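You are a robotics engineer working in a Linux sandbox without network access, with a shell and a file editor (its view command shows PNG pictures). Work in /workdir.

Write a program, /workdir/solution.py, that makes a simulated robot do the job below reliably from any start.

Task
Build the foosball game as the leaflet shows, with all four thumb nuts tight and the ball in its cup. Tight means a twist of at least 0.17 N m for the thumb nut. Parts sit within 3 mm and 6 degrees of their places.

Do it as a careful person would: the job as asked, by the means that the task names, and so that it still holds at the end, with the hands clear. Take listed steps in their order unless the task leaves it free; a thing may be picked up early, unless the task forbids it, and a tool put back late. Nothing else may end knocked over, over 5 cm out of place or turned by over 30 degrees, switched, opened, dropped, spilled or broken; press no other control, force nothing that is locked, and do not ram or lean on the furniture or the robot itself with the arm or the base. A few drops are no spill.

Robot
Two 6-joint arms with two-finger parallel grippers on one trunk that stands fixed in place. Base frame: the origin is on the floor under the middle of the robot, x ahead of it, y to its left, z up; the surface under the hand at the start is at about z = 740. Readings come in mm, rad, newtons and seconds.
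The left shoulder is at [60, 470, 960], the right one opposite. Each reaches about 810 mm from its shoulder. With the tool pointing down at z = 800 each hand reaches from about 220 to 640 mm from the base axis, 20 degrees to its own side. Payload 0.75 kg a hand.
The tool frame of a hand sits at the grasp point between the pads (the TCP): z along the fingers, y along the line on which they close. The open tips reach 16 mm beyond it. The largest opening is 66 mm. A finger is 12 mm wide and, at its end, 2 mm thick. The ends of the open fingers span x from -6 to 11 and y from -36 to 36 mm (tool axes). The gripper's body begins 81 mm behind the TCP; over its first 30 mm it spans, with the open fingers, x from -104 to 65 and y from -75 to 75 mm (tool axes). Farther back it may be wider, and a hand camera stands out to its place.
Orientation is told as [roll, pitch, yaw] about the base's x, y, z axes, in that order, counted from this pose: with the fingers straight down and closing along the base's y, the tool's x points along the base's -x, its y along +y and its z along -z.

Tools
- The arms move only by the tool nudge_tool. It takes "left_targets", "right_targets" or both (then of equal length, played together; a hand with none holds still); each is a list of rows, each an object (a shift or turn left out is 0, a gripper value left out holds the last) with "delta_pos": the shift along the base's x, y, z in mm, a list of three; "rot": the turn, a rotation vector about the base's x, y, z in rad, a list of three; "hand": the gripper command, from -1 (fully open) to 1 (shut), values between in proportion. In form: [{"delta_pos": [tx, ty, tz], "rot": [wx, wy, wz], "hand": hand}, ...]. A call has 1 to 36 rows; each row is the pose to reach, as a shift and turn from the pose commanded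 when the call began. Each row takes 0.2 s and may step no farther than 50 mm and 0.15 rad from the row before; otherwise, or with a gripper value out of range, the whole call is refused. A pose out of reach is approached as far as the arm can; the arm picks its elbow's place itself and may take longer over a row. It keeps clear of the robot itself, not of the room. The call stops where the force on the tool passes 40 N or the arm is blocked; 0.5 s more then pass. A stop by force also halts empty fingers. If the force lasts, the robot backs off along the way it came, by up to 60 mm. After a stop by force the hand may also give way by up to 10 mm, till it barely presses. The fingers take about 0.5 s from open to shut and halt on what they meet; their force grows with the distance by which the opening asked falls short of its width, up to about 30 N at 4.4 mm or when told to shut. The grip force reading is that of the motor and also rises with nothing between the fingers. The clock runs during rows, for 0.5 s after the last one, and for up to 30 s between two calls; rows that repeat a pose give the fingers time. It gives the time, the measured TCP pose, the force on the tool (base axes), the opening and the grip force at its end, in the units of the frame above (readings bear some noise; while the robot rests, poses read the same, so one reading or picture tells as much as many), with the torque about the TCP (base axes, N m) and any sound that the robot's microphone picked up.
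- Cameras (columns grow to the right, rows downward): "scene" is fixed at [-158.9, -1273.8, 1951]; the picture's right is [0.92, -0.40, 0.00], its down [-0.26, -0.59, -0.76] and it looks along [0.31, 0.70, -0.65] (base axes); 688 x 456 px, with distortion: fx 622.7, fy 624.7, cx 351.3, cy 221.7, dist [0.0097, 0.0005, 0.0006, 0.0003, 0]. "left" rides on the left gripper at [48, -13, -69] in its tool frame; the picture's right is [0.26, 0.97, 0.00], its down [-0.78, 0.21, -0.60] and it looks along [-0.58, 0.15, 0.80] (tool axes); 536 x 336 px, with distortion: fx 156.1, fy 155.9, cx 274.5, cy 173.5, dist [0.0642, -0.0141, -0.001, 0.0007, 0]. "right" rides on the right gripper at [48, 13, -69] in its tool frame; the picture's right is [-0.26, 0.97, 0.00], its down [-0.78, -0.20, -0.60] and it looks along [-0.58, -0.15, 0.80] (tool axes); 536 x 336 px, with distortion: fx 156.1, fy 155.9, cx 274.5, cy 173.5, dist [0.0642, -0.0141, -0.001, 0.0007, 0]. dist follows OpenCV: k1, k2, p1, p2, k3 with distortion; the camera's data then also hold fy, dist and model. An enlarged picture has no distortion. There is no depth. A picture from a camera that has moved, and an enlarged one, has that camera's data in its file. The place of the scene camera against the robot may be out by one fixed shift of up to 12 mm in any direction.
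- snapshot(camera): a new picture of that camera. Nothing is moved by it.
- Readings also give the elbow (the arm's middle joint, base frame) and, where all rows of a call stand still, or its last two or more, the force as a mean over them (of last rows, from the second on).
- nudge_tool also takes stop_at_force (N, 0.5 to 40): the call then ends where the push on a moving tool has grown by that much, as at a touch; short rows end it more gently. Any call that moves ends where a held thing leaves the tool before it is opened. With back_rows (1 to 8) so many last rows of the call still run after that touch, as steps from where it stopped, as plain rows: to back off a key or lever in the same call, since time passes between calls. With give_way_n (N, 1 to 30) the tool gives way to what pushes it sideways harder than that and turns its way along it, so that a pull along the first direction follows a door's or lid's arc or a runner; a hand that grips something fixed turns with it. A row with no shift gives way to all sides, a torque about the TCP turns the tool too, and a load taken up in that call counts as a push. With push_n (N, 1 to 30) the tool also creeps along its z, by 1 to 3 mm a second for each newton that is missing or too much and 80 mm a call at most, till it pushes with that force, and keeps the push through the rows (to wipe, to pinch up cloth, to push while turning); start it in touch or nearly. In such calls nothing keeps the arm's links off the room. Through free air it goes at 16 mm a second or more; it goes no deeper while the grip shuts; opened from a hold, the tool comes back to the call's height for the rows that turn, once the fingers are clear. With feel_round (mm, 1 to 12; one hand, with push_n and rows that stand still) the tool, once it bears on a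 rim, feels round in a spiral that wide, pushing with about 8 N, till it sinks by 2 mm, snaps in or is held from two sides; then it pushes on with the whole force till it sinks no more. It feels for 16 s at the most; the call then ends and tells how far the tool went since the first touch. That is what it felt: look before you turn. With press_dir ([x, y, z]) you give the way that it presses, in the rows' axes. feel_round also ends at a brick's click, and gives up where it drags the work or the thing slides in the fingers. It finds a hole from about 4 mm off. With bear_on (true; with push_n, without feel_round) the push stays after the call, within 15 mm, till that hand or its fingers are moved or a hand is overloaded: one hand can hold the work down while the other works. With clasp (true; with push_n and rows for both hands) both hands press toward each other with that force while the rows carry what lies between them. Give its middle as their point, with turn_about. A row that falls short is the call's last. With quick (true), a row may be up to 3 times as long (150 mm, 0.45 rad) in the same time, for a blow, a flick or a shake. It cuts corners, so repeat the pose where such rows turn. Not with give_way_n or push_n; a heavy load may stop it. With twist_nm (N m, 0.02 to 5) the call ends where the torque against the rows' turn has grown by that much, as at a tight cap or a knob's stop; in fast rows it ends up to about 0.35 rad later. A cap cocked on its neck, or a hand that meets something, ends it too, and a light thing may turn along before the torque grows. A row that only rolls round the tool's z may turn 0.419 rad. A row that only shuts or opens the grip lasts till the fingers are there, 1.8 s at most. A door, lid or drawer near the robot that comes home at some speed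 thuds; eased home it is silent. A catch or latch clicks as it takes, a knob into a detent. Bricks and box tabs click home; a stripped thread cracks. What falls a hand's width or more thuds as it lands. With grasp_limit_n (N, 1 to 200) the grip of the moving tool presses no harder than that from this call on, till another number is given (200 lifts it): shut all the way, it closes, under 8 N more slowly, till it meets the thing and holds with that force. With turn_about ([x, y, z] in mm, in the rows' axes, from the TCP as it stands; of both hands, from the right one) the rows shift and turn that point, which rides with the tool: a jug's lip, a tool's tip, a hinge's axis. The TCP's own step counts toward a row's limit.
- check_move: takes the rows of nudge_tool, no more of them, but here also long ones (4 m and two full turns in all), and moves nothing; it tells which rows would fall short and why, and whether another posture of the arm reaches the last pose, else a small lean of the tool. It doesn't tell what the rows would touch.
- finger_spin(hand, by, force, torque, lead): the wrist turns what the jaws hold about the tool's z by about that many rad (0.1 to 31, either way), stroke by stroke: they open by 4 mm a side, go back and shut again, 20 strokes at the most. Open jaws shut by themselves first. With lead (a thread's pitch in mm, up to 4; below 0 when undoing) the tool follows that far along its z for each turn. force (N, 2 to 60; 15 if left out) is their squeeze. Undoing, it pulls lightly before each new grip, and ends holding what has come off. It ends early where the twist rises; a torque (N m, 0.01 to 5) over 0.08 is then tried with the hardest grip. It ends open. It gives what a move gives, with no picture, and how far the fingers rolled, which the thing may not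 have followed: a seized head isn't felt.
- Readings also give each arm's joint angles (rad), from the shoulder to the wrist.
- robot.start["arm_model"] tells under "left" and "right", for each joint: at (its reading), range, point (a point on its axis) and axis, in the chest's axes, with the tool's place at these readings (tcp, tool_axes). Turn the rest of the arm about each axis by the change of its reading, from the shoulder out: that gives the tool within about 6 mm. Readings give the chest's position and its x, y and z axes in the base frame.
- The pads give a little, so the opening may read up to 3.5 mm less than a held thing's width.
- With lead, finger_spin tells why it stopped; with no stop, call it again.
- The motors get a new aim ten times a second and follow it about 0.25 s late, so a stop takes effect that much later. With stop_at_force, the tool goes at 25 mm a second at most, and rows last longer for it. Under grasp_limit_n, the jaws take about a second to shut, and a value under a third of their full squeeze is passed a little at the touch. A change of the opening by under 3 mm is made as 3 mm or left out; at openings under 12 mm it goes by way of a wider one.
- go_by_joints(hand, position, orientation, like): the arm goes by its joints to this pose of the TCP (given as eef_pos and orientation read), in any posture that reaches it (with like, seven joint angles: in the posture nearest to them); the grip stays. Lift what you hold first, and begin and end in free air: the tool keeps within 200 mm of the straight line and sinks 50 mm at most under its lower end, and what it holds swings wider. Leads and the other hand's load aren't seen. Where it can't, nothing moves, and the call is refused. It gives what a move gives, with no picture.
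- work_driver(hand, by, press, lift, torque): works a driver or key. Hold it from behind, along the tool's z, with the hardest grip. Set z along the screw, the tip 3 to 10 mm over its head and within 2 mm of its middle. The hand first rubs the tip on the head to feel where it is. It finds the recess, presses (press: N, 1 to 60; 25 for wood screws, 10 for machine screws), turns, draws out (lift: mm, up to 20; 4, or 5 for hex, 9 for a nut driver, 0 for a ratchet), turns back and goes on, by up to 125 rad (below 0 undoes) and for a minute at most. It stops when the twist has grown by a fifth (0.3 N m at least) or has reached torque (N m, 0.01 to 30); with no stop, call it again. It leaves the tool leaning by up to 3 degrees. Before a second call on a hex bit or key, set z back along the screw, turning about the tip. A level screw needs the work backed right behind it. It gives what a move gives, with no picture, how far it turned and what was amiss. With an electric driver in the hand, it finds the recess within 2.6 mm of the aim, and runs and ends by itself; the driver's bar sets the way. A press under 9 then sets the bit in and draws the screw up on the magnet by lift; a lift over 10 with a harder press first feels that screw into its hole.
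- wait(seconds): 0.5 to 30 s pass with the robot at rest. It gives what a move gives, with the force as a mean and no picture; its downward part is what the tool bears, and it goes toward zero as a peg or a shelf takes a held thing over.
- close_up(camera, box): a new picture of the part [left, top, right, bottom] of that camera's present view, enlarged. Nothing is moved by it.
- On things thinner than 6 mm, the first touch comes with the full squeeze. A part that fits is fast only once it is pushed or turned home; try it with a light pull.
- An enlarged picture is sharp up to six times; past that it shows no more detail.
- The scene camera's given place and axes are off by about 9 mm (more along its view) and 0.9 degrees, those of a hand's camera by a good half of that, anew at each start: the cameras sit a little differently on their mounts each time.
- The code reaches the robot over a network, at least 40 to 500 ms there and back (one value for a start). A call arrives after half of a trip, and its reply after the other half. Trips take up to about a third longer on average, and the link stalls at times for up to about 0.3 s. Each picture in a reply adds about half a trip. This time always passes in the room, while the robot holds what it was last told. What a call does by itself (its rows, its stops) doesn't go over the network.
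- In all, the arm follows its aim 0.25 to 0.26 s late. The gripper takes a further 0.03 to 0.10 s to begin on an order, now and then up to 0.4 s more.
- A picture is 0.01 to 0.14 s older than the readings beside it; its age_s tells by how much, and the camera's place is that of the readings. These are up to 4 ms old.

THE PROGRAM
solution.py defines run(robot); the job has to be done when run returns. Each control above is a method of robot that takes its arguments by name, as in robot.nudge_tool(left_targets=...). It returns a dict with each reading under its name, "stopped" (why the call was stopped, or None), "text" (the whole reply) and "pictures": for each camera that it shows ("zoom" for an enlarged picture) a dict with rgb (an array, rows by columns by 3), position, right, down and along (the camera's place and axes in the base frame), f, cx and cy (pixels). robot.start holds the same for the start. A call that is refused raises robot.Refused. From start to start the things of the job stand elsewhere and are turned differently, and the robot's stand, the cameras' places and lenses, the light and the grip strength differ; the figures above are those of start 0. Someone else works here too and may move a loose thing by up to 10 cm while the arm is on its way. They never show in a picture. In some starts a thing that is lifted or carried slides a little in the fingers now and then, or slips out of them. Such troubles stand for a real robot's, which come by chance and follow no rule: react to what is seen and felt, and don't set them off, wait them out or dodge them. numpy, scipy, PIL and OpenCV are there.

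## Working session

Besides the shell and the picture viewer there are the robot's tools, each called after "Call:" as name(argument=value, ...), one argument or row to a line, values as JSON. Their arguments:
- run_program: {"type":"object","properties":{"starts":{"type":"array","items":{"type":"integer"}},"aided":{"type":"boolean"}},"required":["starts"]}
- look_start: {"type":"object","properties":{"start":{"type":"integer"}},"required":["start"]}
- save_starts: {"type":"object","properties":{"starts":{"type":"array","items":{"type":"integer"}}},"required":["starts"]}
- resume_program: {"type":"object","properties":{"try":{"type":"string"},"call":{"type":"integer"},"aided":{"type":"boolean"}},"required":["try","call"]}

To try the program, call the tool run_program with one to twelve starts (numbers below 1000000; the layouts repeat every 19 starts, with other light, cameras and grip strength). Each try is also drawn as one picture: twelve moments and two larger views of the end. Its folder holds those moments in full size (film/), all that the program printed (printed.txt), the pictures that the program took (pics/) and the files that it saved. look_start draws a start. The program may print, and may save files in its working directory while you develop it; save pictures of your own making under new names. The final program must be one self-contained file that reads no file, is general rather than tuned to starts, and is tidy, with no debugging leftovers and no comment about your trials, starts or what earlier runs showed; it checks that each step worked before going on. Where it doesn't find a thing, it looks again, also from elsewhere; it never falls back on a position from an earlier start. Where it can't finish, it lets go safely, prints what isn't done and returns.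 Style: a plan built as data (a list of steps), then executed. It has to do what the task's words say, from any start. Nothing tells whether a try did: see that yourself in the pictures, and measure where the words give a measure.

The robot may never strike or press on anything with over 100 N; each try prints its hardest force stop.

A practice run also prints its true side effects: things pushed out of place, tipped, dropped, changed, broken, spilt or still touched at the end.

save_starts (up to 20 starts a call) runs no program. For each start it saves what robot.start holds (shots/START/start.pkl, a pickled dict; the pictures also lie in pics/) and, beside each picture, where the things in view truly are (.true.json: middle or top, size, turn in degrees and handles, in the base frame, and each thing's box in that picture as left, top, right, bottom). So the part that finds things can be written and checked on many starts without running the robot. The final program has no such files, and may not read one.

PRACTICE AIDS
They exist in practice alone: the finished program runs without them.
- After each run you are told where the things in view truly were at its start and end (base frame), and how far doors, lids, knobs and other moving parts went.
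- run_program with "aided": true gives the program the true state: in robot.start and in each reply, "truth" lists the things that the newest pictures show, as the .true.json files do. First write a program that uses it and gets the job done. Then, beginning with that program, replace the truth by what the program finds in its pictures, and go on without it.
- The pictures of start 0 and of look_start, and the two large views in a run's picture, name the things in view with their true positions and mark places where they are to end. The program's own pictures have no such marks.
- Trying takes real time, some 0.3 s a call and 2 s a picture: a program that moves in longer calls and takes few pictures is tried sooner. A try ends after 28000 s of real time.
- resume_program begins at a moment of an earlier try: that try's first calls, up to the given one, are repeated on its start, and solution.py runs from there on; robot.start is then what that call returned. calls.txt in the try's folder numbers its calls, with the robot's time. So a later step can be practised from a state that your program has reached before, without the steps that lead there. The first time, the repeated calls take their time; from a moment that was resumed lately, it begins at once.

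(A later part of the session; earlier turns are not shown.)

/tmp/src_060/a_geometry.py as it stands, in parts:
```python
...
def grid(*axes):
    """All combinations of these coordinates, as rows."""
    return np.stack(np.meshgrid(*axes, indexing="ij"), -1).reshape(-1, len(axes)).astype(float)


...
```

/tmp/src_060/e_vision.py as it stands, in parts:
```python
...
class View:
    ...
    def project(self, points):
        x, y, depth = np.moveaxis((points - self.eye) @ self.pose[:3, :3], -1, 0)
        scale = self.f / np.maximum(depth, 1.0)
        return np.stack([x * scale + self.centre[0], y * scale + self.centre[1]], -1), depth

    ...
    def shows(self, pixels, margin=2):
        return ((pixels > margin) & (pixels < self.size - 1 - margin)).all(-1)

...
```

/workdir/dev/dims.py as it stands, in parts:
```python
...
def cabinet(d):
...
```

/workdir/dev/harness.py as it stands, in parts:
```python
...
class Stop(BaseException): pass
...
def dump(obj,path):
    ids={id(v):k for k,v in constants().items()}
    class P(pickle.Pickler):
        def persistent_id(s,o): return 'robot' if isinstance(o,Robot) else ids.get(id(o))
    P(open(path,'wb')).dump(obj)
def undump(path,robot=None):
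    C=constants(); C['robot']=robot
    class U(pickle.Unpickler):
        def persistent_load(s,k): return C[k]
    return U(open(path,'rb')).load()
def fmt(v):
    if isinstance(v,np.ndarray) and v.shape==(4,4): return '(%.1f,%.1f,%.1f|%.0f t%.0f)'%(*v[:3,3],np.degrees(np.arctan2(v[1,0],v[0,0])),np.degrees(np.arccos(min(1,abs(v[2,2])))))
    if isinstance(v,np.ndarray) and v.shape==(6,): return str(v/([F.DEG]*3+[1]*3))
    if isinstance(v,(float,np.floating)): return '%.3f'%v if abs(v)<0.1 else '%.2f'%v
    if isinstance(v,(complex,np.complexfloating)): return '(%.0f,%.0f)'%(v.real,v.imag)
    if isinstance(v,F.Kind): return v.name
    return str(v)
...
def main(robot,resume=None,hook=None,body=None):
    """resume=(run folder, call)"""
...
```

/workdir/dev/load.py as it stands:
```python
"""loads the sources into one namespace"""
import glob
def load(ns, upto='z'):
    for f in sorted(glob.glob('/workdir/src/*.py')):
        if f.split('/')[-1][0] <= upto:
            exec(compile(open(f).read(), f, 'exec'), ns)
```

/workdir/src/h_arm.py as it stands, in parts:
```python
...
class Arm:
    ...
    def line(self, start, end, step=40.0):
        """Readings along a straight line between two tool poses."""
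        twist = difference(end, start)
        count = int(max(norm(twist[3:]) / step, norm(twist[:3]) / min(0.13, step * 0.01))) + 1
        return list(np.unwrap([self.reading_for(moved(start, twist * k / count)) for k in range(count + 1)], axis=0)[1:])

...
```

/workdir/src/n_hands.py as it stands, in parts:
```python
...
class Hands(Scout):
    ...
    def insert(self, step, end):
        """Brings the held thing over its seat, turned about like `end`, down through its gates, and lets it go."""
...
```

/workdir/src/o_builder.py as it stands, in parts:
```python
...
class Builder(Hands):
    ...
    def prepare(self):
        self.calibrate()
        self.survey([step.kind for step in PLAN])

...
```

View /tmp/m.png

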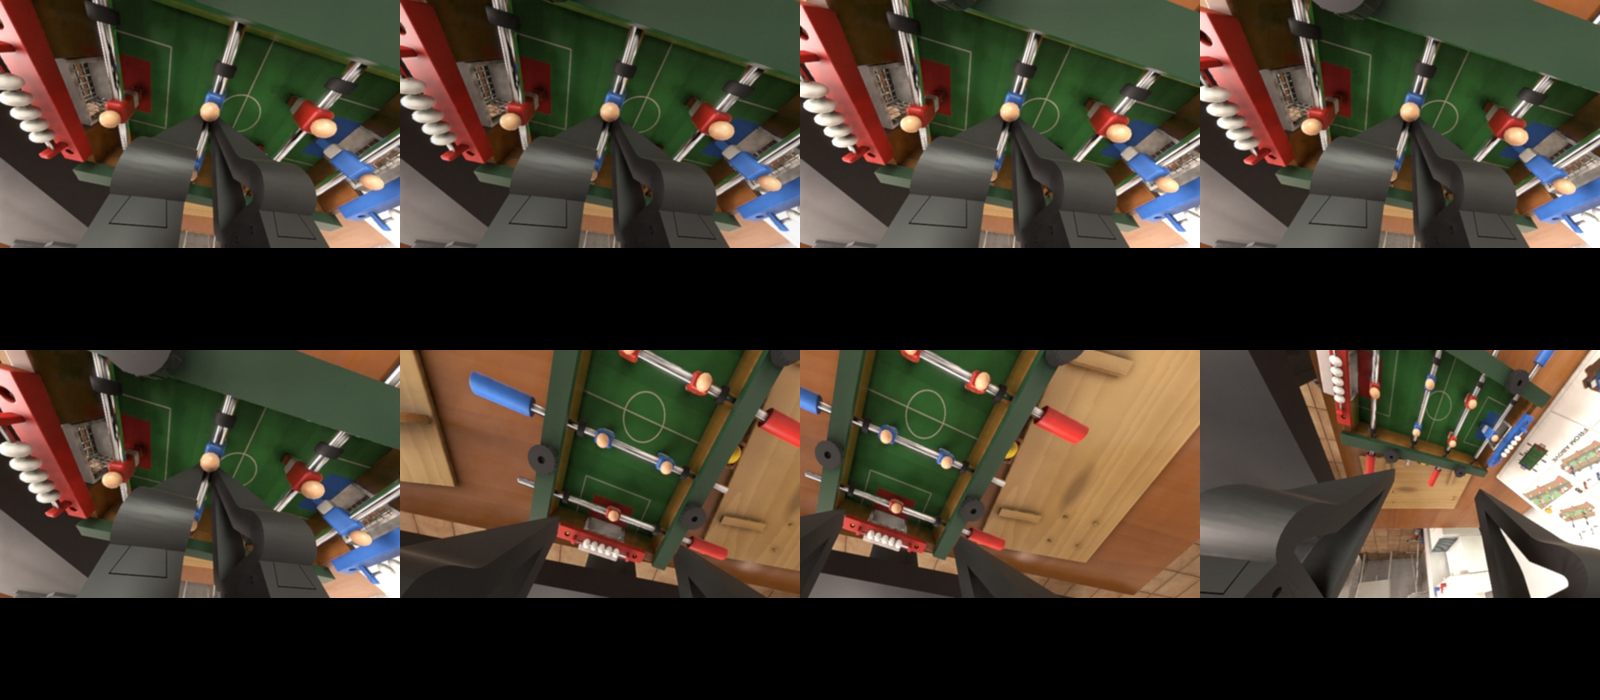

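View /tmp/m2.png

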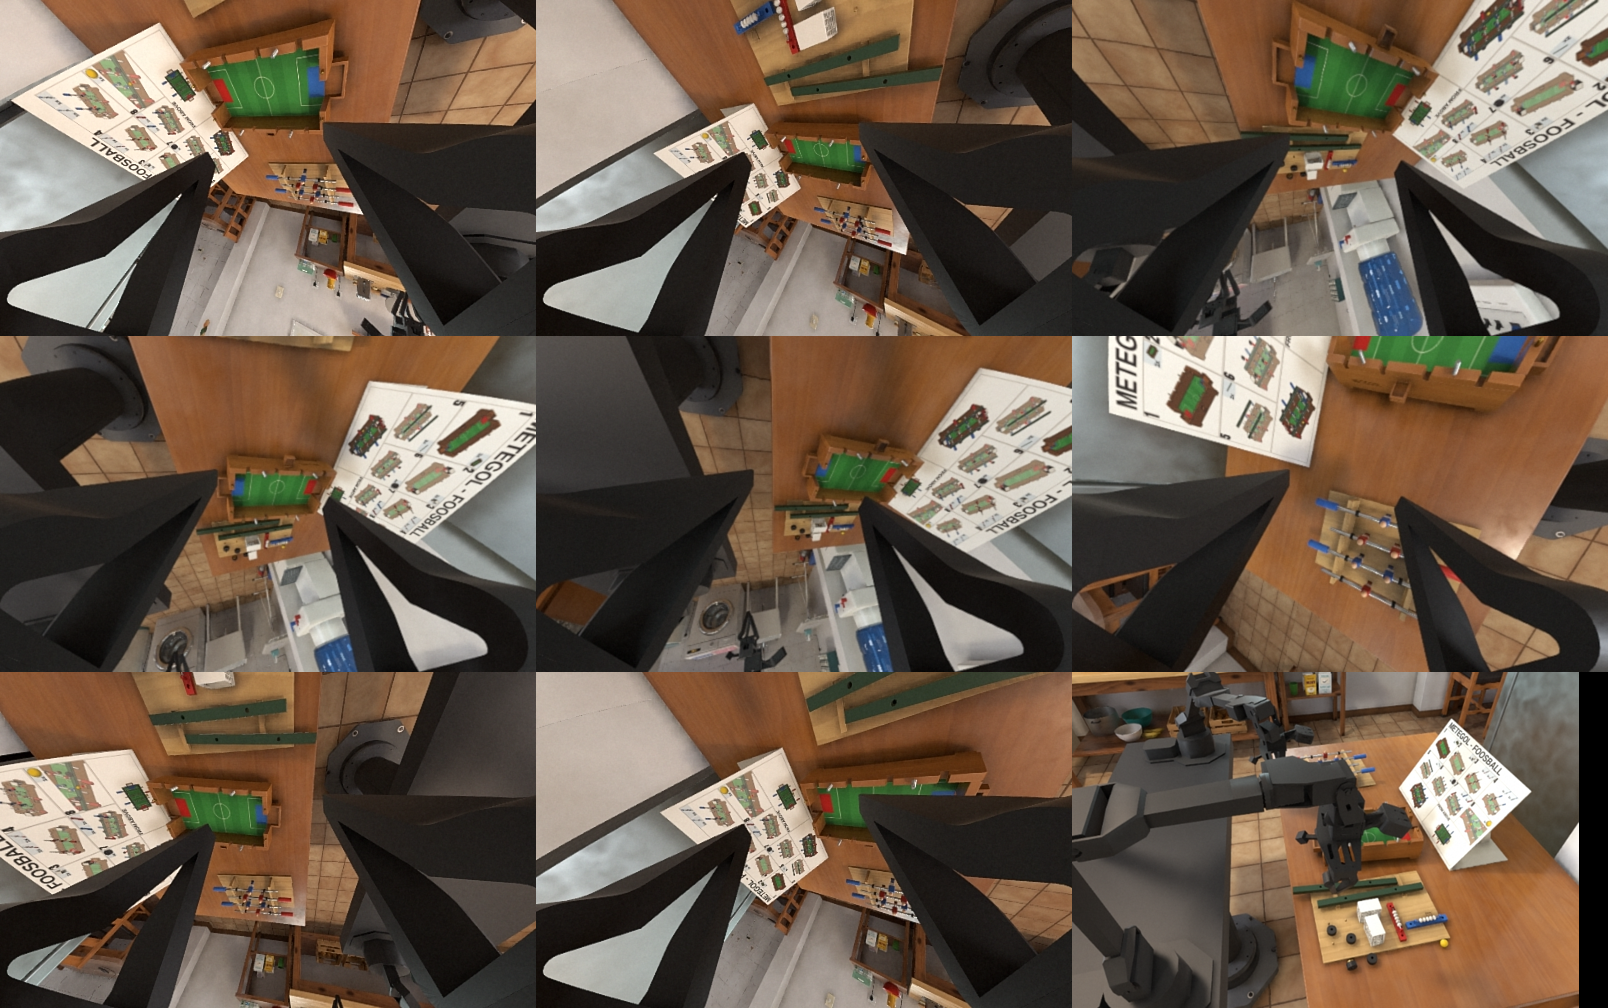

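```bash
cd /workdir; grep -n "def prepare" -A22 src/o_builder.py; grep -h " edge " runs/05[4-9]_*/log.txt | awk 'NR%3==1' | cut -c1-120 | head -60; cat > solution.py <<'E'
import sys; sys.path.insert(0,'/workdir/dev')
import harness as H, pickle
F=H.F
orig=F.border
def border(views,table,inward):
    n=getattr(border,'n',0); border.n=n+1
    H.dump(dict(views=views,table=table,inward=inward),'border%d.pkl'%n)
    return orig(views,table,inward)
F.border=border
def body(b):
    b.prepare()
    print([ (t.kind.name,H.fmt(t.pose)) for t in b.table.fixtures], H.fmt(b.table.cabinet.pose))
    print(b.table.borders)
def run(robot): H.main(robot,body=body)
E
```

```text
172:    def prepare(self):
173-        self.calibrate()
174-        self.survey([step.kind for step in PLAN])
175-
176-    def withdraw(self):
177-        self.free_hands()
178-        for arm in self.arms:
179-            self.park(arm)
180-
181-    def finish(self):
182-        for step in SLIDING:
183-            if not self.attempt(step.title, self.centre, step):
184-                print(f"not done: centring the {step.title}")
185-        self.attempt("checking the game", self.review)
186-
187-    def build(self):
188-        going = self.attempt("looking round", self.prepare)
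189-        while going and self.waiting:
190-            record("checkpoint", None, builder=self)
191-            step = self.next_step()
192-            going = self.attempt(step.title, self.carry_out, step)
193-            if not self.waiting:
194-                record("checkpoint", None, builder=self)
c61 t115 edge normal=[ 1. -0.  0.] offset=186.17 gap=38.00 score=0.53 top=0.53
c61 t115 edge normal=[ 1. -0.  0.] offset=186.17 gap=38.00 score=0.53 top=0.53
c62 t118 edge normal=[ 1.   -0.01  0.  ] offset=342.15 gap=41.00 score=0.47 top=0.47
c62 t118 edge normal=[ 1.   -0.01  0.  ] offset=342.15 gap=41.00 score=0.47 top=0.47
c61 t134 edge normal=[1.   0.01 0.  ] offset=237.69 gap=23.00 score=0.44 top=0.44
c61 t134 edge normal=[1.   0.01 0.  ] offset=237.69 gap=23.00 score=0.44 top=0.44
c61 t122 edge normal=[ 1. -0.  0.] offset=245.66 gap=32.00 score=0.33 top=0.39
c61 t122 edge normal=[ 1. -0.  0.] offset=244.40 gap=35.00 score=0.33 top=0.39
c61 t119 edge normal=[1.   0.01 0.  ] offset=238.58 gap=44.00 score=0.28 top=0.32
c61 t119 edge normal=[1.   0.01 0.  ] offset=238.68 gap=44.00 score=0.28 top=0.32
c62 t120 edge normal=[ 1. -0.  0.] offset=345.82 gap=53.00 score=0.62 top=0.62
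c62 t120 edge normal=[ 1. -0.  0.] offset=345.83 gap=53.00 score=0.62 top=0.62
c61 t103 edge normal=[1.   0.01 0.  ] offset=341.41 gap=14.00 score=0.35 top=0.44
c61 t103 edge normal=[1.   0.01 0.  ] offset=341.41 gap=14.00 score=0.35 top=0.45
c61 t106 edge normal=[1.   0.01 0.  ] offset=292.07 gap=20.00 score=0.34 top=0.34
c61 t106 edge normal=[1.   0.01 0.  ] offset=292.07 gap=20.00 score=0.34 top=0.34
c61 t112 edge normal=[ 1. -0.  0.] offset=191.31 gap=38.00 score=0.47 top=0.47
c61 t112 edge normal=[ 1. -0.  0.] offset=191.31 gap=38.00 score=0.47 top=0.47
c61 t119 edge normal=[ 1. -0.  0.] offset=236.79 gap=32.00 score=0.36 top=0.36
c61 t119 edge normal=[ 1. -0.  0.] offset=236.79 gap=32.00 score=0.36 top=0.36
c61 t107 edge normal=[ 1. -0.  0.] offset=244.92 gap=17.00 score=0.41 top=0.47
c61 t107 edge normal=[ 1. -0.  0.] offset=244.92 gap=17.00 score=0.41 top=0.47
c61 t105 edge normal=[ 1. -0.  0.] offset=190.76 gap=17.00 score=0.67 top=0.67
c61 t105 edge normal=[ 1. -0.  0.] offset=190.76 gap=17.00 score=0.67 top=0.67
c61 t115 edge normal=[ 1. -0.  0.] offset=185.27 gap=29.00 score=0.42 top=0.42
c61 t115 edge normal=[ 1. -0.  0.] offset=186.90 gap=29.00 score=0.43 top=0.43
c61 t113 edge normal=[ 1. -0.  0.] offset=193.87 gap=38.00 score=0.54 top=0.54
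c61 t113 edge normal=[ 1. -0.  0.] offset=193.87 gap=38.00 score=0.54 top=0.54
c61 t124 edge normal=[ 1.   -0.04  0.  ] offset=336.35 gap=14.00 score=0.19 top=0.19
c61 t124 edge normal=[ 1.   -0.04  0.  ] offset=336.35 gap=14.00 score=0.19 top=0.19
c61 t122 edge normal=[ 1. -0.  0.] offset=293.17 gap=32.00 score=0.41 top=0.41
c61 t122 edge normal=[ 1. -0.  0.] offset=293.17 gap=32.00 score=0.41 top=0.41
c86 t208 edge normal=[ 1. -0.  0.] offset=292.67 gap=32.00 score=0.32 top=0.32
c86 t208 edge normal=[ 1. -0.  0.] offset=292.67 gap=32.00 score=0.32 top=0.32
c61 t110 edge normal=[ 1. -0.  0.] offset=190.28 gap=29.00 score=0.47 top=0.47
c61 t110 edge normal=[ 1. -0.  0.] offset=190.28 gap=29.00 score=0.47 top=0.47
c62 t115 edge normal=[ 1. -0.  0.] offset=342.09 gap=41.00 score=0.36 top=0.36
c62 t115 edge normal=[ 1. -0.  0.] offset=342.09 gap=41.00 score=0.36 top=0.36
c61 t117 edge normal=[1.   0.01 0.  ] offset=239.65 gap=23.00 score=0.42 top=0.42
c61 t117 edge normal=[1.   0.01 0.  ] offset=239.65 gap=23.00 score=0.42 top=0.42
c61 t113 edge normal=[ 1. -0.  0.] offset=245.69 gap=29.00 score=0.54 top=0.54
c61 t113 edge normal=[ 1. -0.  0.] offset=248.42 gap=26.00 score=0.54 top=0.54
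c61 t105 edge normal=[1.   0.01 0.  ] offset=239.19 gap=44.00 score=0.27 top=0.29
c61 t105 edge normal=[1.   0.01 0.  ] offset=239.19 gap=44.00 score=0.27 top=0.29
c62 t118 edge normal=[ 1. -0.  0.] offset=346.70 gap=53.00 score=0.63 top=0.63
c62 t118 edge normal=[ 1. -0.  0.] offset=346.69 gap=53.00 score=0.63 top=0.63
c61 t114 edge normal=[1.   0.01 0.  ] offset=340.34 gap=14.00 score=0.26 top=0.35
c61 t114 edge normal=[1.   0.01 0.  ] offset=340.34 gap=14.00 score=0.26 top=0.35
c61 t102 edge normal=[1.   0.01 0.  ] offset=291.94 gap=20.00 score=0.37 top=0.37
c61 t102 edge normal=[1.   0.01 0.  ] offset=291.94 gap=20.00 score=0.37 top=0.37
c61 t121 edge normal=[1.   0.01 0.  ] offset=239.27 gap=44.00 score=0.29 top=0.37
c61 t121 edge normal=[1.   0.01 0.  ] offset=239.26 gap=44.00 score=0.29 top=0.37
c61 t123 edge normal=[1.   0.01 0.  ] offset=239.06 gap=44.00 score=0.31 top=0.31
c61 t123 edge normal=[1.   0.01 0.  ] offset=239.09 gap=44.00 score=0.31 top=0.31
c61 t119 edge normal=[1.   0.01 0.  ] offset=238.74 gap=44.00 score=0.28 top=0.31
c61 t119 edge normal=[1.   0.01 0.  ] offset=238.71 gap=44.00 score=0.28 top=0.31
c61 t105 edge normal=[ 1. -0.  0.] offset=240.99 gap=44.00 score=0.27 top=0.29
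c61 t105 edge normal=[ 1. -0.  0.] offset=239.79 gap=44.00 score=0.28 top=0.30
c61 t123 edge normal=[1.   0.01 0.  ] offset=239.58 gap=44.00 score=0.31 top=0.31
c61 t123 edge normal=[1.   0.01 0.  ] offset=239.63 gap=44.00 score=0.31 top=0.31
```

Call:
run_program(
  starts=[85],
)

```text
start 85: the program ran to its end; ended at 264 s after 101 calls; force stops 0; side effects: none; picture: runs/061_start85/film.png
truly, at the start (base frame, mm): foosball cabinet middle [601.0, -65.0, 791.0], turned 174.0 degrees; red keeper rod middle [532.0, 398.0, 787.0], turned -87.0 degrees; blue forward rod middle [581.0, 347.0, 787.0], turned 93.0 degrees; red forward rod middle [537.0, 293.0, 787.0], turned -87.0 degrees; blue keeper rod middle [586.0, 242.0, 787.0], turned 93.0 degrees; side rail middle [490.0, -242.0, 761.0], turned -4.0 degrees; goal middle [528.0, -340.0, 773.0], turned -90.0 degrees; red score bar middle [592.0, -373.0, 760.0], turned 0.0 degrees; side rail middle [550.0, -287.0, 762.0], turned 0.0 degrees; goal middle [525.0, -396.0, 773.0], turned -176.0 degrees; blue score bar middle [667.0, -390.0, 760.0], turned -89.0 degrees; yellow ball middle [687.0, -451.0, 749.0], turned 151.0 degrees; thumb nut middle [425.0, -367.0, 756.0], turned -168.0 degrees; thumb nut middle [453.0, -458.0, 751.0], turned -175.0 degrees; thumb nut middle [504.0, -454.0, 748.0], turned -113.0 degrees; thumb nut middle [467.0, -398.0, 756.0], turned -90.0 degrees
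truly, at the end (base frame, mm): foosball cabinet middle [601.0, -65.0, 791.0], turned 174.0 degrees; red keeper rod middle [532.0, 398.0, 787.0], turned -87.0 degrees; blue forward rod middle [581.0, 347.0, 787.0], turned 93.0 degrees; red forward rod middle [537.0, 293.0, 787.0], turned -87.0 degrees; blue keeper rod middle [586.0, 242.0, 787.0], turned 93.0 degrees; side rail middle [490.0, -242.0, 761.0], turned -4.0 degrees; goal middle [528.0, -340.0, 773.0], turned -90.0 degrees; red score bar middle [592.0, -373.0, 760.0], turned 0.0 degrees; side rail middle [550.0, -287.0, 762.0], turned 0.0 degrees; goal middle [525.0, -396.0, 773.0], turned -176.0 degrees; blue score bar middle [667.0, -390.0, 760.0], turned -89.0 degrees; yellow ball middle [687.0, -451.0, 749.0], turned 151.0 degrees; thumb nut middle [425.0, -367.0, 756.0], turned -168.0 degrees; thumb nut middle [453.0, -458.0, 751.0], turned -175.0 degrees; thumb nut middle [504.0, -454.0, 748.0], turned -113.0 degrees; thumb nut middle [467.0, -398.0, 756.0], turned -90.0 degrees
[('leaflet', '(801.1,-29.9,741.4|-0 t0)'), ('rack', '(560.5,316.2,737.4|2 t1)'), ('tray', '(546.1,-332.5,738.6|-1 t0)')] (599.1,-80.6,740.0|174 t0)
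[array([  1.  ,  -0.01, 158.68]), array([   0.01,    1.  , -601.36]), array([  -0.01,   -1.  , -592.09])]
done 0
calls 101 t 262 cpu 75
```

```bash
cd /workdir; grep -E " edge |found" runs/061_start85/log.txt | cut -c1-130; ls runs/061_start85; cat > dev/t_border.py <<'E'
import sys; sys.path.insert(0,'/workdir/dev')
import harness as H, numpy as np, cv2
F=H.F
d=H.undump(sys.argv[1]); views,table=d['views'],d['table']
# rectified mosaic of each wide view on the table plane
xs,ys=np.arange(80,620,2.),np.arange(-620,620,2.)
P=F.grid(xs,ys,[740.]).reshape(len(xs),len(ys),3)
out=[]
for v in views:
    px=v.project(P)[0]; im=cv2.remap(v.rgb,px[...,0].astype('f4'),px[...,1].astype('f4'),cv2.INTER_LINEAR)
    im=im*(0.35+0.65*v.shows(px)[...,None]); im=im.astype('u1')[::-1,::-1].copy()
    for x in (159,340): cv2.line(im,(0,int((618-x)/2)),(12,int((618-x)/2)),(255,255,0),1)
    out.append(im)
while len(out)%2: out.append(out[0]*0)
cv2.imwrite('/tmp/m.png',np.vstack([np.hstack(out[i:i+2]) for i in range(0,len(out),2)])[...,::-1])
print(len(views))
E
python3 dev/t_border.py runs/061_start85/border6.pkl; cat src/e_vision.py | sed -n 1,110p
```

```text
c61 t122 found kind=leaflet quality=0.73 pose=(801.1,-29.9,741.4|-0 t0)
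c61 t122 found kind=rail quality=0.95 pose=(545.8,-287.3,755.5|-1 t9)
c61 t122 found kind=rail quality=0.86 pose=(488.1,-236.3,760.6|-4 t87)
c61 t122 found kind=blue forward rod quality=0.78 pose=(560.2,344.9,797.8|-178 t0)
c61 t122 found kind=red keeper rod quality=0.77 pose=(561.2,395.5,792.5|2 t10)
c61 t122 found kind=blue keeper rod quality=0.74 pose=(563.8,241.5,797.7|-178 t8)
c61 t122 found kind=red forward rod quality=0.74 pose=(562.7,292.6,797.2|2 t1)
c61 t122 found kind=rack quality=0.77 pose=(561.6,316.2,736.0|2 t1)
c61 t122 found kind=tray quality=0.76 pose=(545.4,-332.4,740.5|-1 t0)
c61 t122 edge normal=[ 1.   -0.01  0.  ] offset=155.68 gap=188.00 score=0.23 top=0.23
c61 t122 edge normal=[0.01 1.   0.  ] offset=-601.38 gap=167.00 score=0.66 top=0.66
c61 t122 edge normal=[ 0.07 -1.    0.  ] offset=-518.42 gap=128.00 score=0.28 top=0.40
c61 t122 found kind=goal quality=0.93 pose=(522.7,-341.9,748.9|-91 t0)
c61 t122 found kind=goal quality=0.92 pose=(518.5,-397.5,749.5|-176 t1)
c61 t122 found kind=thumb nut quality=0.87 pose=(464.9,-397.9,744.8|-8 t11)
c61 t122 found kind=thumb nut quality=0.86 pose=(502.7,-454.4,732.4|-7 t7)
c61 t122 found kind=ball quality=0.85 pose=(683.6,-454.4,744.6|-8 t0)
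c61 t122 found kind=red score bar quality=0.79 pose=(586.2,-375.2,744.3|89 t8)
c61 t122 found kind=thumb nut quality=0.78 pose=(412.3,-366.3,758.6|161 t45)
c61 t122 found kind=blue score bar quality=0.72 pose=(663.7,-393.6,746.0|0 t1)
c61 t122 found kind=rack quality=0.77 pose=(561.6,316.2,736.0|2 t1)
c61 t122 found kind=tray quality=0.82 pose=(545.5,-332.4,740.5|-1 t0)
c61 t122 edge normal=[ 1.   -0.01  0.  ] offset=155.68 gap=188.00 score=0.23 top=0.23
c61 t122 edge normal=[0.01 1.   0.  ] offset=-601.41 gap=167.00 score=0.66 top=0.66
c61 t122 edge normal=[ 0.07 -1.    0.  ] offset=-518.42 gap=128.00 score=0.28 top=0.40
c86 t212 found kind=rack quality=0.77 pose=(560.5,316.2,737.4|2 t1)
c86 t212 found kind=tray quality=0.84 pose=(546.1,-332.5,738.6|-1 t0)
c86 t212 edge normal=[ 1.   -0.01  0.  ] offset=158.68 gap=185.00 score=0.31 top=0.31
c86 t212 edge normal=[0.01 1.   0.  ] offset=-601.36 gap=167.00 score=0.68 top=0.68
c86 t212 edge normal=[-0.01 -1.   -0.  ] offset=-592.09 gap=152.00 score=0.58 top=0.58
c86 t212 found kind=rack quality=0.77 pose=(560.5,316.2,737.4|2 t1)
c86 t212 found kind=tray quality=0.84 pose=(546.1,-332.5,738.6|-1 t0)
c86 t212 edge normal=[ 1.   -0.01  0.  ] offset=158.68 gap=185.00 score=0.31 top=0.31
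c86 t212 edge normal=[0.01 1.   0.  ] offset=-601.36 gap=167.00 score=0.68 top=0.68
c86 t212 edge normal=[-0.01 -1.   -0.  ] offset=-592.09 gap=152.00 score=0.58 top=0.58
c101 t263 found kind=rack quality=0.77 pose=(560.5,316.2,737.4|2 t1)
c101 t263 found kind=tray quality=0.84 pose=(546.1,-332.5,738.6|-1 t0)
c101 t263 edge normal=[ 1.   -0.01  0.  ] offset=158.68 gap=185.00 score=0.31 top=0.31
c101 t263 edge normal=[0.01 1.   0.  ] offset=-601.36 gap=167.00 score=0.66 top=0.66
c101 t263 edge normal=[-0.01 -1.   -0.  ] offset=-592.09 gap=152.00 score=0.58 top=0.58
c101 t263 found kind=thumb nut quality=0.54 pose=(338.6,-117.0,784.3|-6 t70)
c101 t263 found kind=rack quality=0.77 pose=(560.5,316.2,737.4|2 t1)
c101 t263 found kind=tray quality=0.84 pose=(546.1,-332.5,738.6|-1 t0)
c101 t263 edge normal=[ 1.   -0.01  0.  ] offset=158.68 gap=185.00 score=0.31 top=0.31
c101 t263 edge normal=[0.01 1.   0.  ] offset=-601.36 gap=167.00 score=0.66 top=0.66
c101 t263 edge normal=[-0.01 -1.   -0.  ] offset=-592.09 gap=152.00 score=0.58 top=0.58
border0.pkl
border1.pkl
border10.pkl
border11.pkl
border12.pkl
border13.pkl
border14.pkl
border15.pkl
border16.pkl
border17.pkl
border2.pkl
border3.pkl
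border4.pkl
border5.pkl
border6.pkl
border7.pkl
border8.pkl
border9.pkl
calls.txt
film
film.png
log.txt
pics
printed.txt
rec
solution.py
8

# ---------------------------------------------------------------- pictures

def features(rgb):
    """Red against green, blue against green, and brightness, all as logarithms."""
    r, g, b = np.moveaxis(np.log(np.asarray(rgb, np.float32) + 10), -1, 0)
    return np.stack([r - g, b - g, (r + g + b) / 5], -1)


LOOKS, SHADED = (features(light * np.array(list(COLOURS.values()))) for light in (1.0, 0.5))


class View:
    """One picture, without distortion, and the pose of its camera (x right, y down, z along)."""

    def __init__(self, picture):
        rgb = np.asarray(picture["rgb"])
        self.f, self.centre = float(picture["f"]), np.array([picture["cx"], picture["cy"]], float)
        self.size = np.array(rgb.shape[1::-1])
        if np.any(picture.get("dist", 0)):
            given = np.array([[self.f, 0, self.centre[0]], [0, picture.get("fy", self.f), self.centre[1]], [0, 0, 1]])
            wanted = np.array([[self.f, 0, self.centre[0]], [0, self.f, self.centre[1]], [0, 0, 1]])
            maps = cv2.initUndistortRectifyMap(given, np.asarray(picture["dist"], float), None, wanted,
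                                               tuple(self.size), cv2.CV_32FC1)
            rgb = cv2.remap(rgb, *maps, cv2.INTER_LINEAR, borderMode=cv2.BORDER_REPLICATE)
        self.rgb = rgb
        self.image = features(cv2.GaussianBlur(rgb.astype(np.float32), (0, 0), 0.7))
        axes = np.array([picture["right"], picture["down"], picture["along"]], float).T
        self.pose = pose(picture["position"], Rotation.from_matrix(axes).as_matrix())
        self.fingers, self.tint = [], np.zeros(3)

    @property
    def eye(self):
        return self.pose[:3, 3]

    def project(self, points):
        x, y, depth = np.moveaxis((points - self.eye) @ self.pose[:3, :3], -1, 0)
        scale = self.f / np.maximum(depth, 1.0)
        return np.stack([x * scale + self.centre[0], y * scale + self.centre[1]], -1), depth

    def rays(self, pixels):
        flat = (np.asarray(pixels, float) - self.centre) / self.f
        return unit(np.concatenate([flat, np.ones(flat.shape[:-1] + (1,))], -1) @ self.pose[:3, :3].T)

    def on_level(self, pixels, height):
        rays = self.rays(pixels)
        return self.eye + rays * ((height - self.eye[2]) / np.minimum(rays[..., 2:], -0.02))

    def shows(self, pixels, margin=2):
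        return ((pixels > margin) & (pixels < self.size - 1 - margin)).all(-1)

    def may_show(self, points, reach):
        """Whether anything within some reach of these points is in the picture."""
        pixels, depth = self.project(points)
        return self.shows(pixels, -1.5 * reach * self.f / np.maximum(depth, 1.0)[..., None])

    def sample(self, pixels):
        pixels = np.asarray(pixels, np.float32)
        return cv2.remap(self.image, pixels[..., 0], pixels[..., 1], cv2.INTER_LINEAR, borderMode=cv2.BORDER_REPLICATE)

    def blockers(self):
        return [(shape, self.pose @ place) for shape, place in self.fingers]


class Outline:
    """The edge points of a shape that a view should show, and how each should look."""

    def __init__(self, view, shape, place, others=(), most=500):
        self.view = view
        rows = shape.edges
        eye = apply(inverse(place), view.eye)
        point, tangent, first, second = rows[:, 0:3], rows[:, 3:6].copy(), rows[:, 6:9], rows[:, 9:12]
        radius, kind, number = rows[:, 12:13], rows[:, 13], rows[:, 14].astype(int)
        sight = eye - point
        facing_first, facing_second = (sight * first).sum(1) > 0, (sight * second).sum(1) > 0
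        across = unit(np.cross(tangent, sight))

        middle = unit(first + second)
        outward = across * np.sign((across * middle).sum(1, keepdims=True))
        outward = np.where((facing_first & facing_second)[:, None], middle, outward)
        inset = (first + second) / (1 + (first * second).sum(1, keepdims=True) + 1e-6)
        seen = np.where((kind == CORNER)[:, None], point + radius * (outward - inset), point)

        curved = (kind == SIDE) | (kind == RING)
        toward = unit(sight - (kind == SIDE)[:, None] * tangent * (sight * tangent).sum(1, keepdims=True))
        u = unit(np.cross(toward, [0.36, 0.48, 0.8]))
        outward = np.where((kind == RING)[:, None], first[:, :1] * u + first[:, 1:2] * np.cross(toward, u),
                           np.cross(first, toward))
        sine = np.clip(radius / np.maximum((sight * toward).sum(1, keepdims=True), 1e-6), 0, 1)
        seen = np.where(curved[:, None], point + radius * (outward * np.sqrt(1 - sine ** 2) + toward * sine), seen)
        tangent[kind == RING] = np.cross(toward, outward)[kind == RING]
        sharp = np.where(curved[:, None], seen, point)

        pixel, depth = view.project(apply(place, seen))
        step = view.project(apply(place, seen + tangent * SAMPLE_STEP))[0] - pixel
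        length = np.linalg.norm(step, axis=1)
        keep = (curved | facing_first | facing_second) & (depth > 20) & view.shows(pixel) & (length > 0.08)
        spacing = max(3.0, length[keep].sum() / (2.5 * most))
        keep &= number % np.ceil(spacing / np.maximum(length, 0.08)).astype(int) == 0
        seen, sharp, pixel, depth, kind = seen[keep], apply(place, sharp[keep]), pixel[keep], depth[keep], kind[keep]
        normal = unit(step[keep]) @ np.array([[0.0, 1.0], [-1.0, 0.0]])
        width = radius[keep, 0] * view.f / depth

        count = len(seen)
        base = view.project(sharp)[0]
        aside = normal * np.where(curved[keep], 1.5 + 0.12 * width, 1.5)[:, None]
        rays = view.rays(np.vstack([base, base - aside, base + aside]))
        bodies = [(shape, place)] + list(others) + view.blockers()
        distance, material, facing, owner = (v.reshape((3, count) + v.shape[1:]) for v in cast(bodies, view.eye, rays))
        own = np.linalg.norm(sharp - view.eye, axis=1)
```

View /tmp/m.png

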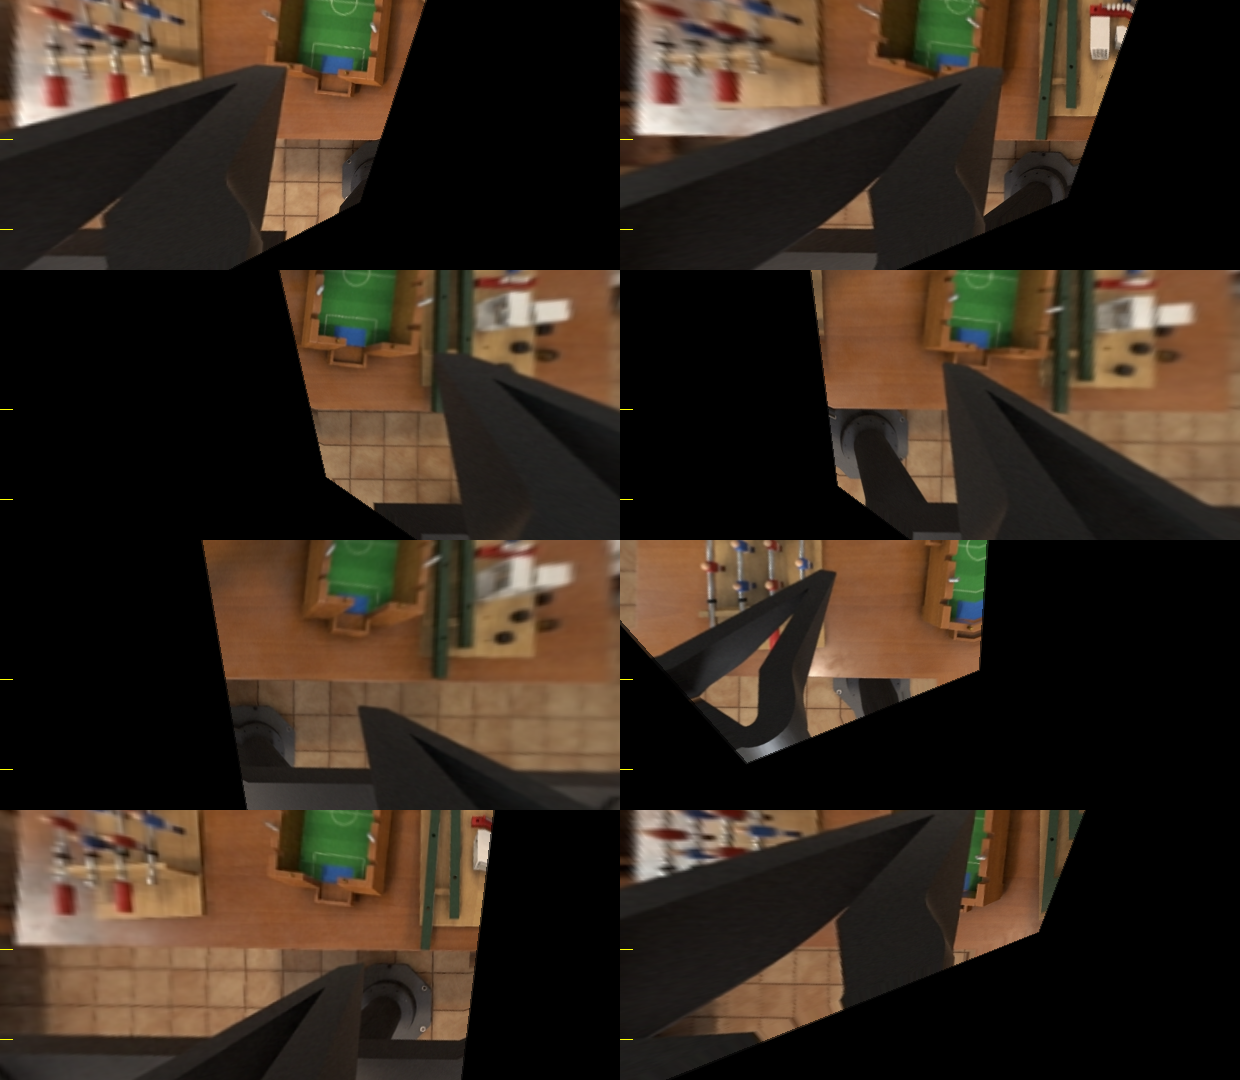

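```bash
cd /workdir; grep -n "class Colours" -A48 src/f_finding.py; grep -n "def look" -A32 src/h_arm.py; grep -n "class Kind" -A45 src/d_kinds.py | grep -n -i "large" ; grep -n "^TRAY\|^RACK\|^LEAFLET" -A3 src/*.py | cut -c1-200; grep -n "borders\|\.bears(" src/*.py | cut -c1-190
```

```text
9:class Colours:
10-    """How much each pixel of a view looks like each material, from 0 to 1; most are also known in shade."""
11-
12-    def __init__(self, view, masks=()):
13-        self.view = view
14-        weights = np.float32([1, 1, 0.7]) / 0.09
15-        image = (view.image - view.tint).astype(np.float32) * weights
16-        gaps, dim = ((looks ** 2).sum(1) - 2 * image @ looks.T for looks in (LOOKS * weights, SHADED * weights))
17-        gaps[..., TINTED] = np.minimum(gaps[..., TINTED], dim[..., TINTED] + 1.5)
18-        gaps[..., BLACK] = np.minimum(gaps[..., BLACK], np.minimum(dim[..., BLACK], gaps[..., MATERIAL["hole"]]))
19-        gaps[..., WHITE] = np.min([gaps[..., WHITE], gaps[..., MATERIAL["net"]] + SHADE_PRICE, dim[..., WHITE] + 1.5], axis=0)
20-        self.maps = np.exp((gaps.min(-1, keepdims=True) - gaps) / 2).astype(np.float16)
21-        columns, rows = np.arange(2, view.size[0], 4), np.arange(2, view.size[1], 4)
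22-        rays = view.rays(grid(columns, rows))
23-        covered = (cast(view.blockers() + list(masks), view.eye, rays)[3] >= 0) | (rays[:, 2] > -0.45)
24-        covered = cv2.dilate(covered.reshape(len(columns), -1).T.astype(np.uint8), np.ones((3, 3)))
25-        self.free = np.pad(cv2.resize(covered, tuple(view.size), interpolation=cv2.INTER_NEAREST)[1:-1, 1:-1] == 0, 1)
26-        self.maps *= self.free[..., None]
27-        self.depths = np.full(self.free.shape, np.inf, np.float32)
28-
29-    def index(self, pixels):
30-        x, y = (np.clip(pixels[..., k] + 0.5, 0, self.view.size[k] - 1).astype(np.int32) for k in (0, 1))
31-        return y * int(self.view.size[0]) + x
32-
33-    def at(self, pixels, materials):
34-        """The likeness at these pixels, and whether they are in sight."""
35-        index = self.index(pixels)
36-        return self.maps.take(index * len(COLOURS) + materials), self.free.take(index)
37-
38-    def hidden(self, points):
39-        """Whether points lie behind a claimed body."""
40-        return np.linalg.norm(points - self.view.eye, axis=-1) > self.depths.take(self.index(self.view.project(points)[0])) + 25
41-
42-    def patch(self, shape, place, most):
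43-        """A grid of pixels over a body, as columns and rows."""
44-        pixels = self.view.project(apply(place, block(shape.low - 4, shape.high + 4)))[0]
45-        low, high = np.clip(pixels.min(0), 0, self.view.size), np.clip(pixels.max(0), 0, self.view.size)
46-        stride = int(math.sqrt(np.prod(high - low) / most)) + 1
47-        return [np.arange(int(a), int(b), stride) for a, b in zip(low, high)], stride
48-
49-    def claim(self, shape, place):
50-        """Takes away the colours that this body explains, and notes how far off it is."""
51-        (xs, ys), stride = self.patch(shape, place, 20000)
52-        if not len(xs) * len(ys):
53-            return
54-        distance, shown, _, owner = cast([(shape, place)], self.view.eye, self.view.rays(grid(xs, ys)))
55-        window = self.depths[ys[0]:ys[-1] + 1, xs[0]:xs[-1] + 1]
56-        np.minimum(window, cv2.resize(distance.reshape(len(xs), -1).T, window.shape[::-1], interpolation=cv2.INTER_NEAREST), window)
57-        for material in np.unique(shown[owner == 0]):
97:    def look(self, points=None):
98-        """A view from the hand's camera, enlarged on these points."""
99-        if points is None:
100-            picture = self.robot.snapshot(camera=self.side)["pictures"][self.side]
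101-        else:
102-            picture = self.robot.close_up(camera=self.side, box=self.frame(points))["pictures"]["zoom"]
103-        view = View(picture)
104-        read = self.link.angles(view.pose @ inverse(self.given_mount))
105-        if self.just_read:
106-            self.slack = self.slack + read - self.read
107-        self.read, self.just_read = read, False
108-        view.read, view.pose, view.tint = read, self.tool @ self.mount, self.tint
109-        view.fingers = [(shape, inverse(self.mount) @ place) for shape, place in self.fingers()]
110-        return view
111-
112-    def frame(self, points):
113-        """The box of the camera's picture that holds these points."""
114-        size = self.blank.size
115-        local = apply(inverse(self.tool @ self.mount), points)
116-        flat = np.clip(local[:, :2] / np.maximum(local[:, 2:], 15), -1.8, 1.8)
117-        squares = np.minimum((flat ** 2).sum(1, keepdims=True), 3)
118-        k1, k2 = np.asarray(self.lens.get("dist", (0, 0)))[:2]
119-        pixels = np.clip(flat * (1 + k1 * squares + k2 * squares ** 2) * self.blank.f + self.blank.centre, 0, size)
120-        low, high = pixels.min(0), pixels.max(0)
121-        half = size / 2 * np.clip(((high - low + 8) / size).max(), 1 / 6, 0.98)
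122-        middle = np.clip((low + high) / 2, half, size - half)
123-        return [float(v) for v in (*(middle - half), *(middle + half))]
124-
125-    # Moves.
126-
127-    def lead(self, read, way):
128-        """How far the command has to run ahead of joints that move this way."""
129-        sag = self.link.sag(read)
13:38-    square: it is large and stands level on the table, about square to the robot.
20:45-        self.rests, self.twins, self.play, self.sure, self.large = unit(rests), spins(twins), play, sure, shape.reach > 100
src/d_kinds.py:127:LEAFLET = Kind("leaflet", leaflet_shape(), "white", square=True)
src/d_kinds.py:128:TRAY = Kind("tray", tray_shape(), "board", square=True)
src/d_kinds.py:129:RACK = Kind("rack", rack_shape(), "board", square=True)
src/d_kinds.py-130-PIN = Kind("pin", Shape([cylinder("steel", EZ * -9, EZ * 0, 2.8), cylinder("wood", EZ * -20, EZ * -9, 30)]), "steel", twins=24,
src/d_kinds.py-131-           grips=[(EZ * z, EY, 5.5, 0.0) for z in (0.3, -1.5)])
src/d_kinds.py-132-PINS = np.array([(s * x, t * y, z) for x, y, z in ((*STUD, STUD_TOP), (141, 43, PIN_TOP)) for s in SIDES for t in SIDES])
src/j_table.py:21:def inset(borders, x, y):
src/j_table.py:22:    """How far points are within the table's borders, each of which is a normal and an offset."""
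src/j_table.py:23:    return functools.reduce(np.minimum, (a * x + b * y - offset for a, b, offset in borders))
src/j_table.py:29:    def __init__(self, bodies, borders=NO_BORDERS):
src/j_table.py:32:        heights[inset(borders, xs[:, None], ys) < 0] = 0
src/j_table.py:56:    """All that is known to be on the table, and its borders."""
src/j_table.py:59:        self.cabinet, self.borders = Thing(FRAME, cabinet), NO_BORDERS
src/j_table.py:74:        return Relief(self.bodies(*without), self.borders)
src/j_table.py:77:        return inset(self.borders, points[..., 0], points[..., 1]) > 0
src/j_table.py:85:            odds = 1.0 * within(centre, radius)(points) * self.bears(points) * (level > lowest - 18) * (level < highest + 30 + overhang)
src/l_station.py:119:        self.borders, self.maps = table.borders, []
src/l_station.py:131:        return np.max(worst, axis=0) + np.interp(inset(self.borders, feet.real, feet.imag).min(1), (-100, 0, 8, 20), (200, 5, 0.6, 0))
src/m_scout.py:186:                    table.borders = NO_BORDERS
src/m_scout.py:192:                    table.borders = [border(wide, table, EX), border(views, table, EY), border(views, table, -EY)]
src/m_scout.py:193:                    table.loose = [thing for thing in table.loose if table.bears(thing.middle)]
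```

```bash
cd /workdir; cat > solution.py <<'E'
import sys; sys.path.insert(0,'/workdir/dev')
import harness as H, pickle
F=H.F
orig=F.border
def border(views,table,inward):
    n=getattr(border,'n',0); border.n=n+1
    if n<3: H.dump(dict(views=views,table=table,inward=inward),'border%d.pkl'%n)
    if n==2: raise H.Stop()
    return orig(views,table,inward)
F.border=border
def body(b):
    b.prepare()
def run(robot): H.main(robot,body=body)
E
du -sh runs/061_start85; df -h /workdir | tail -1
```

```text
645M	runs/061_start85
/dev/vda        252G   21G   61G  25% /
```

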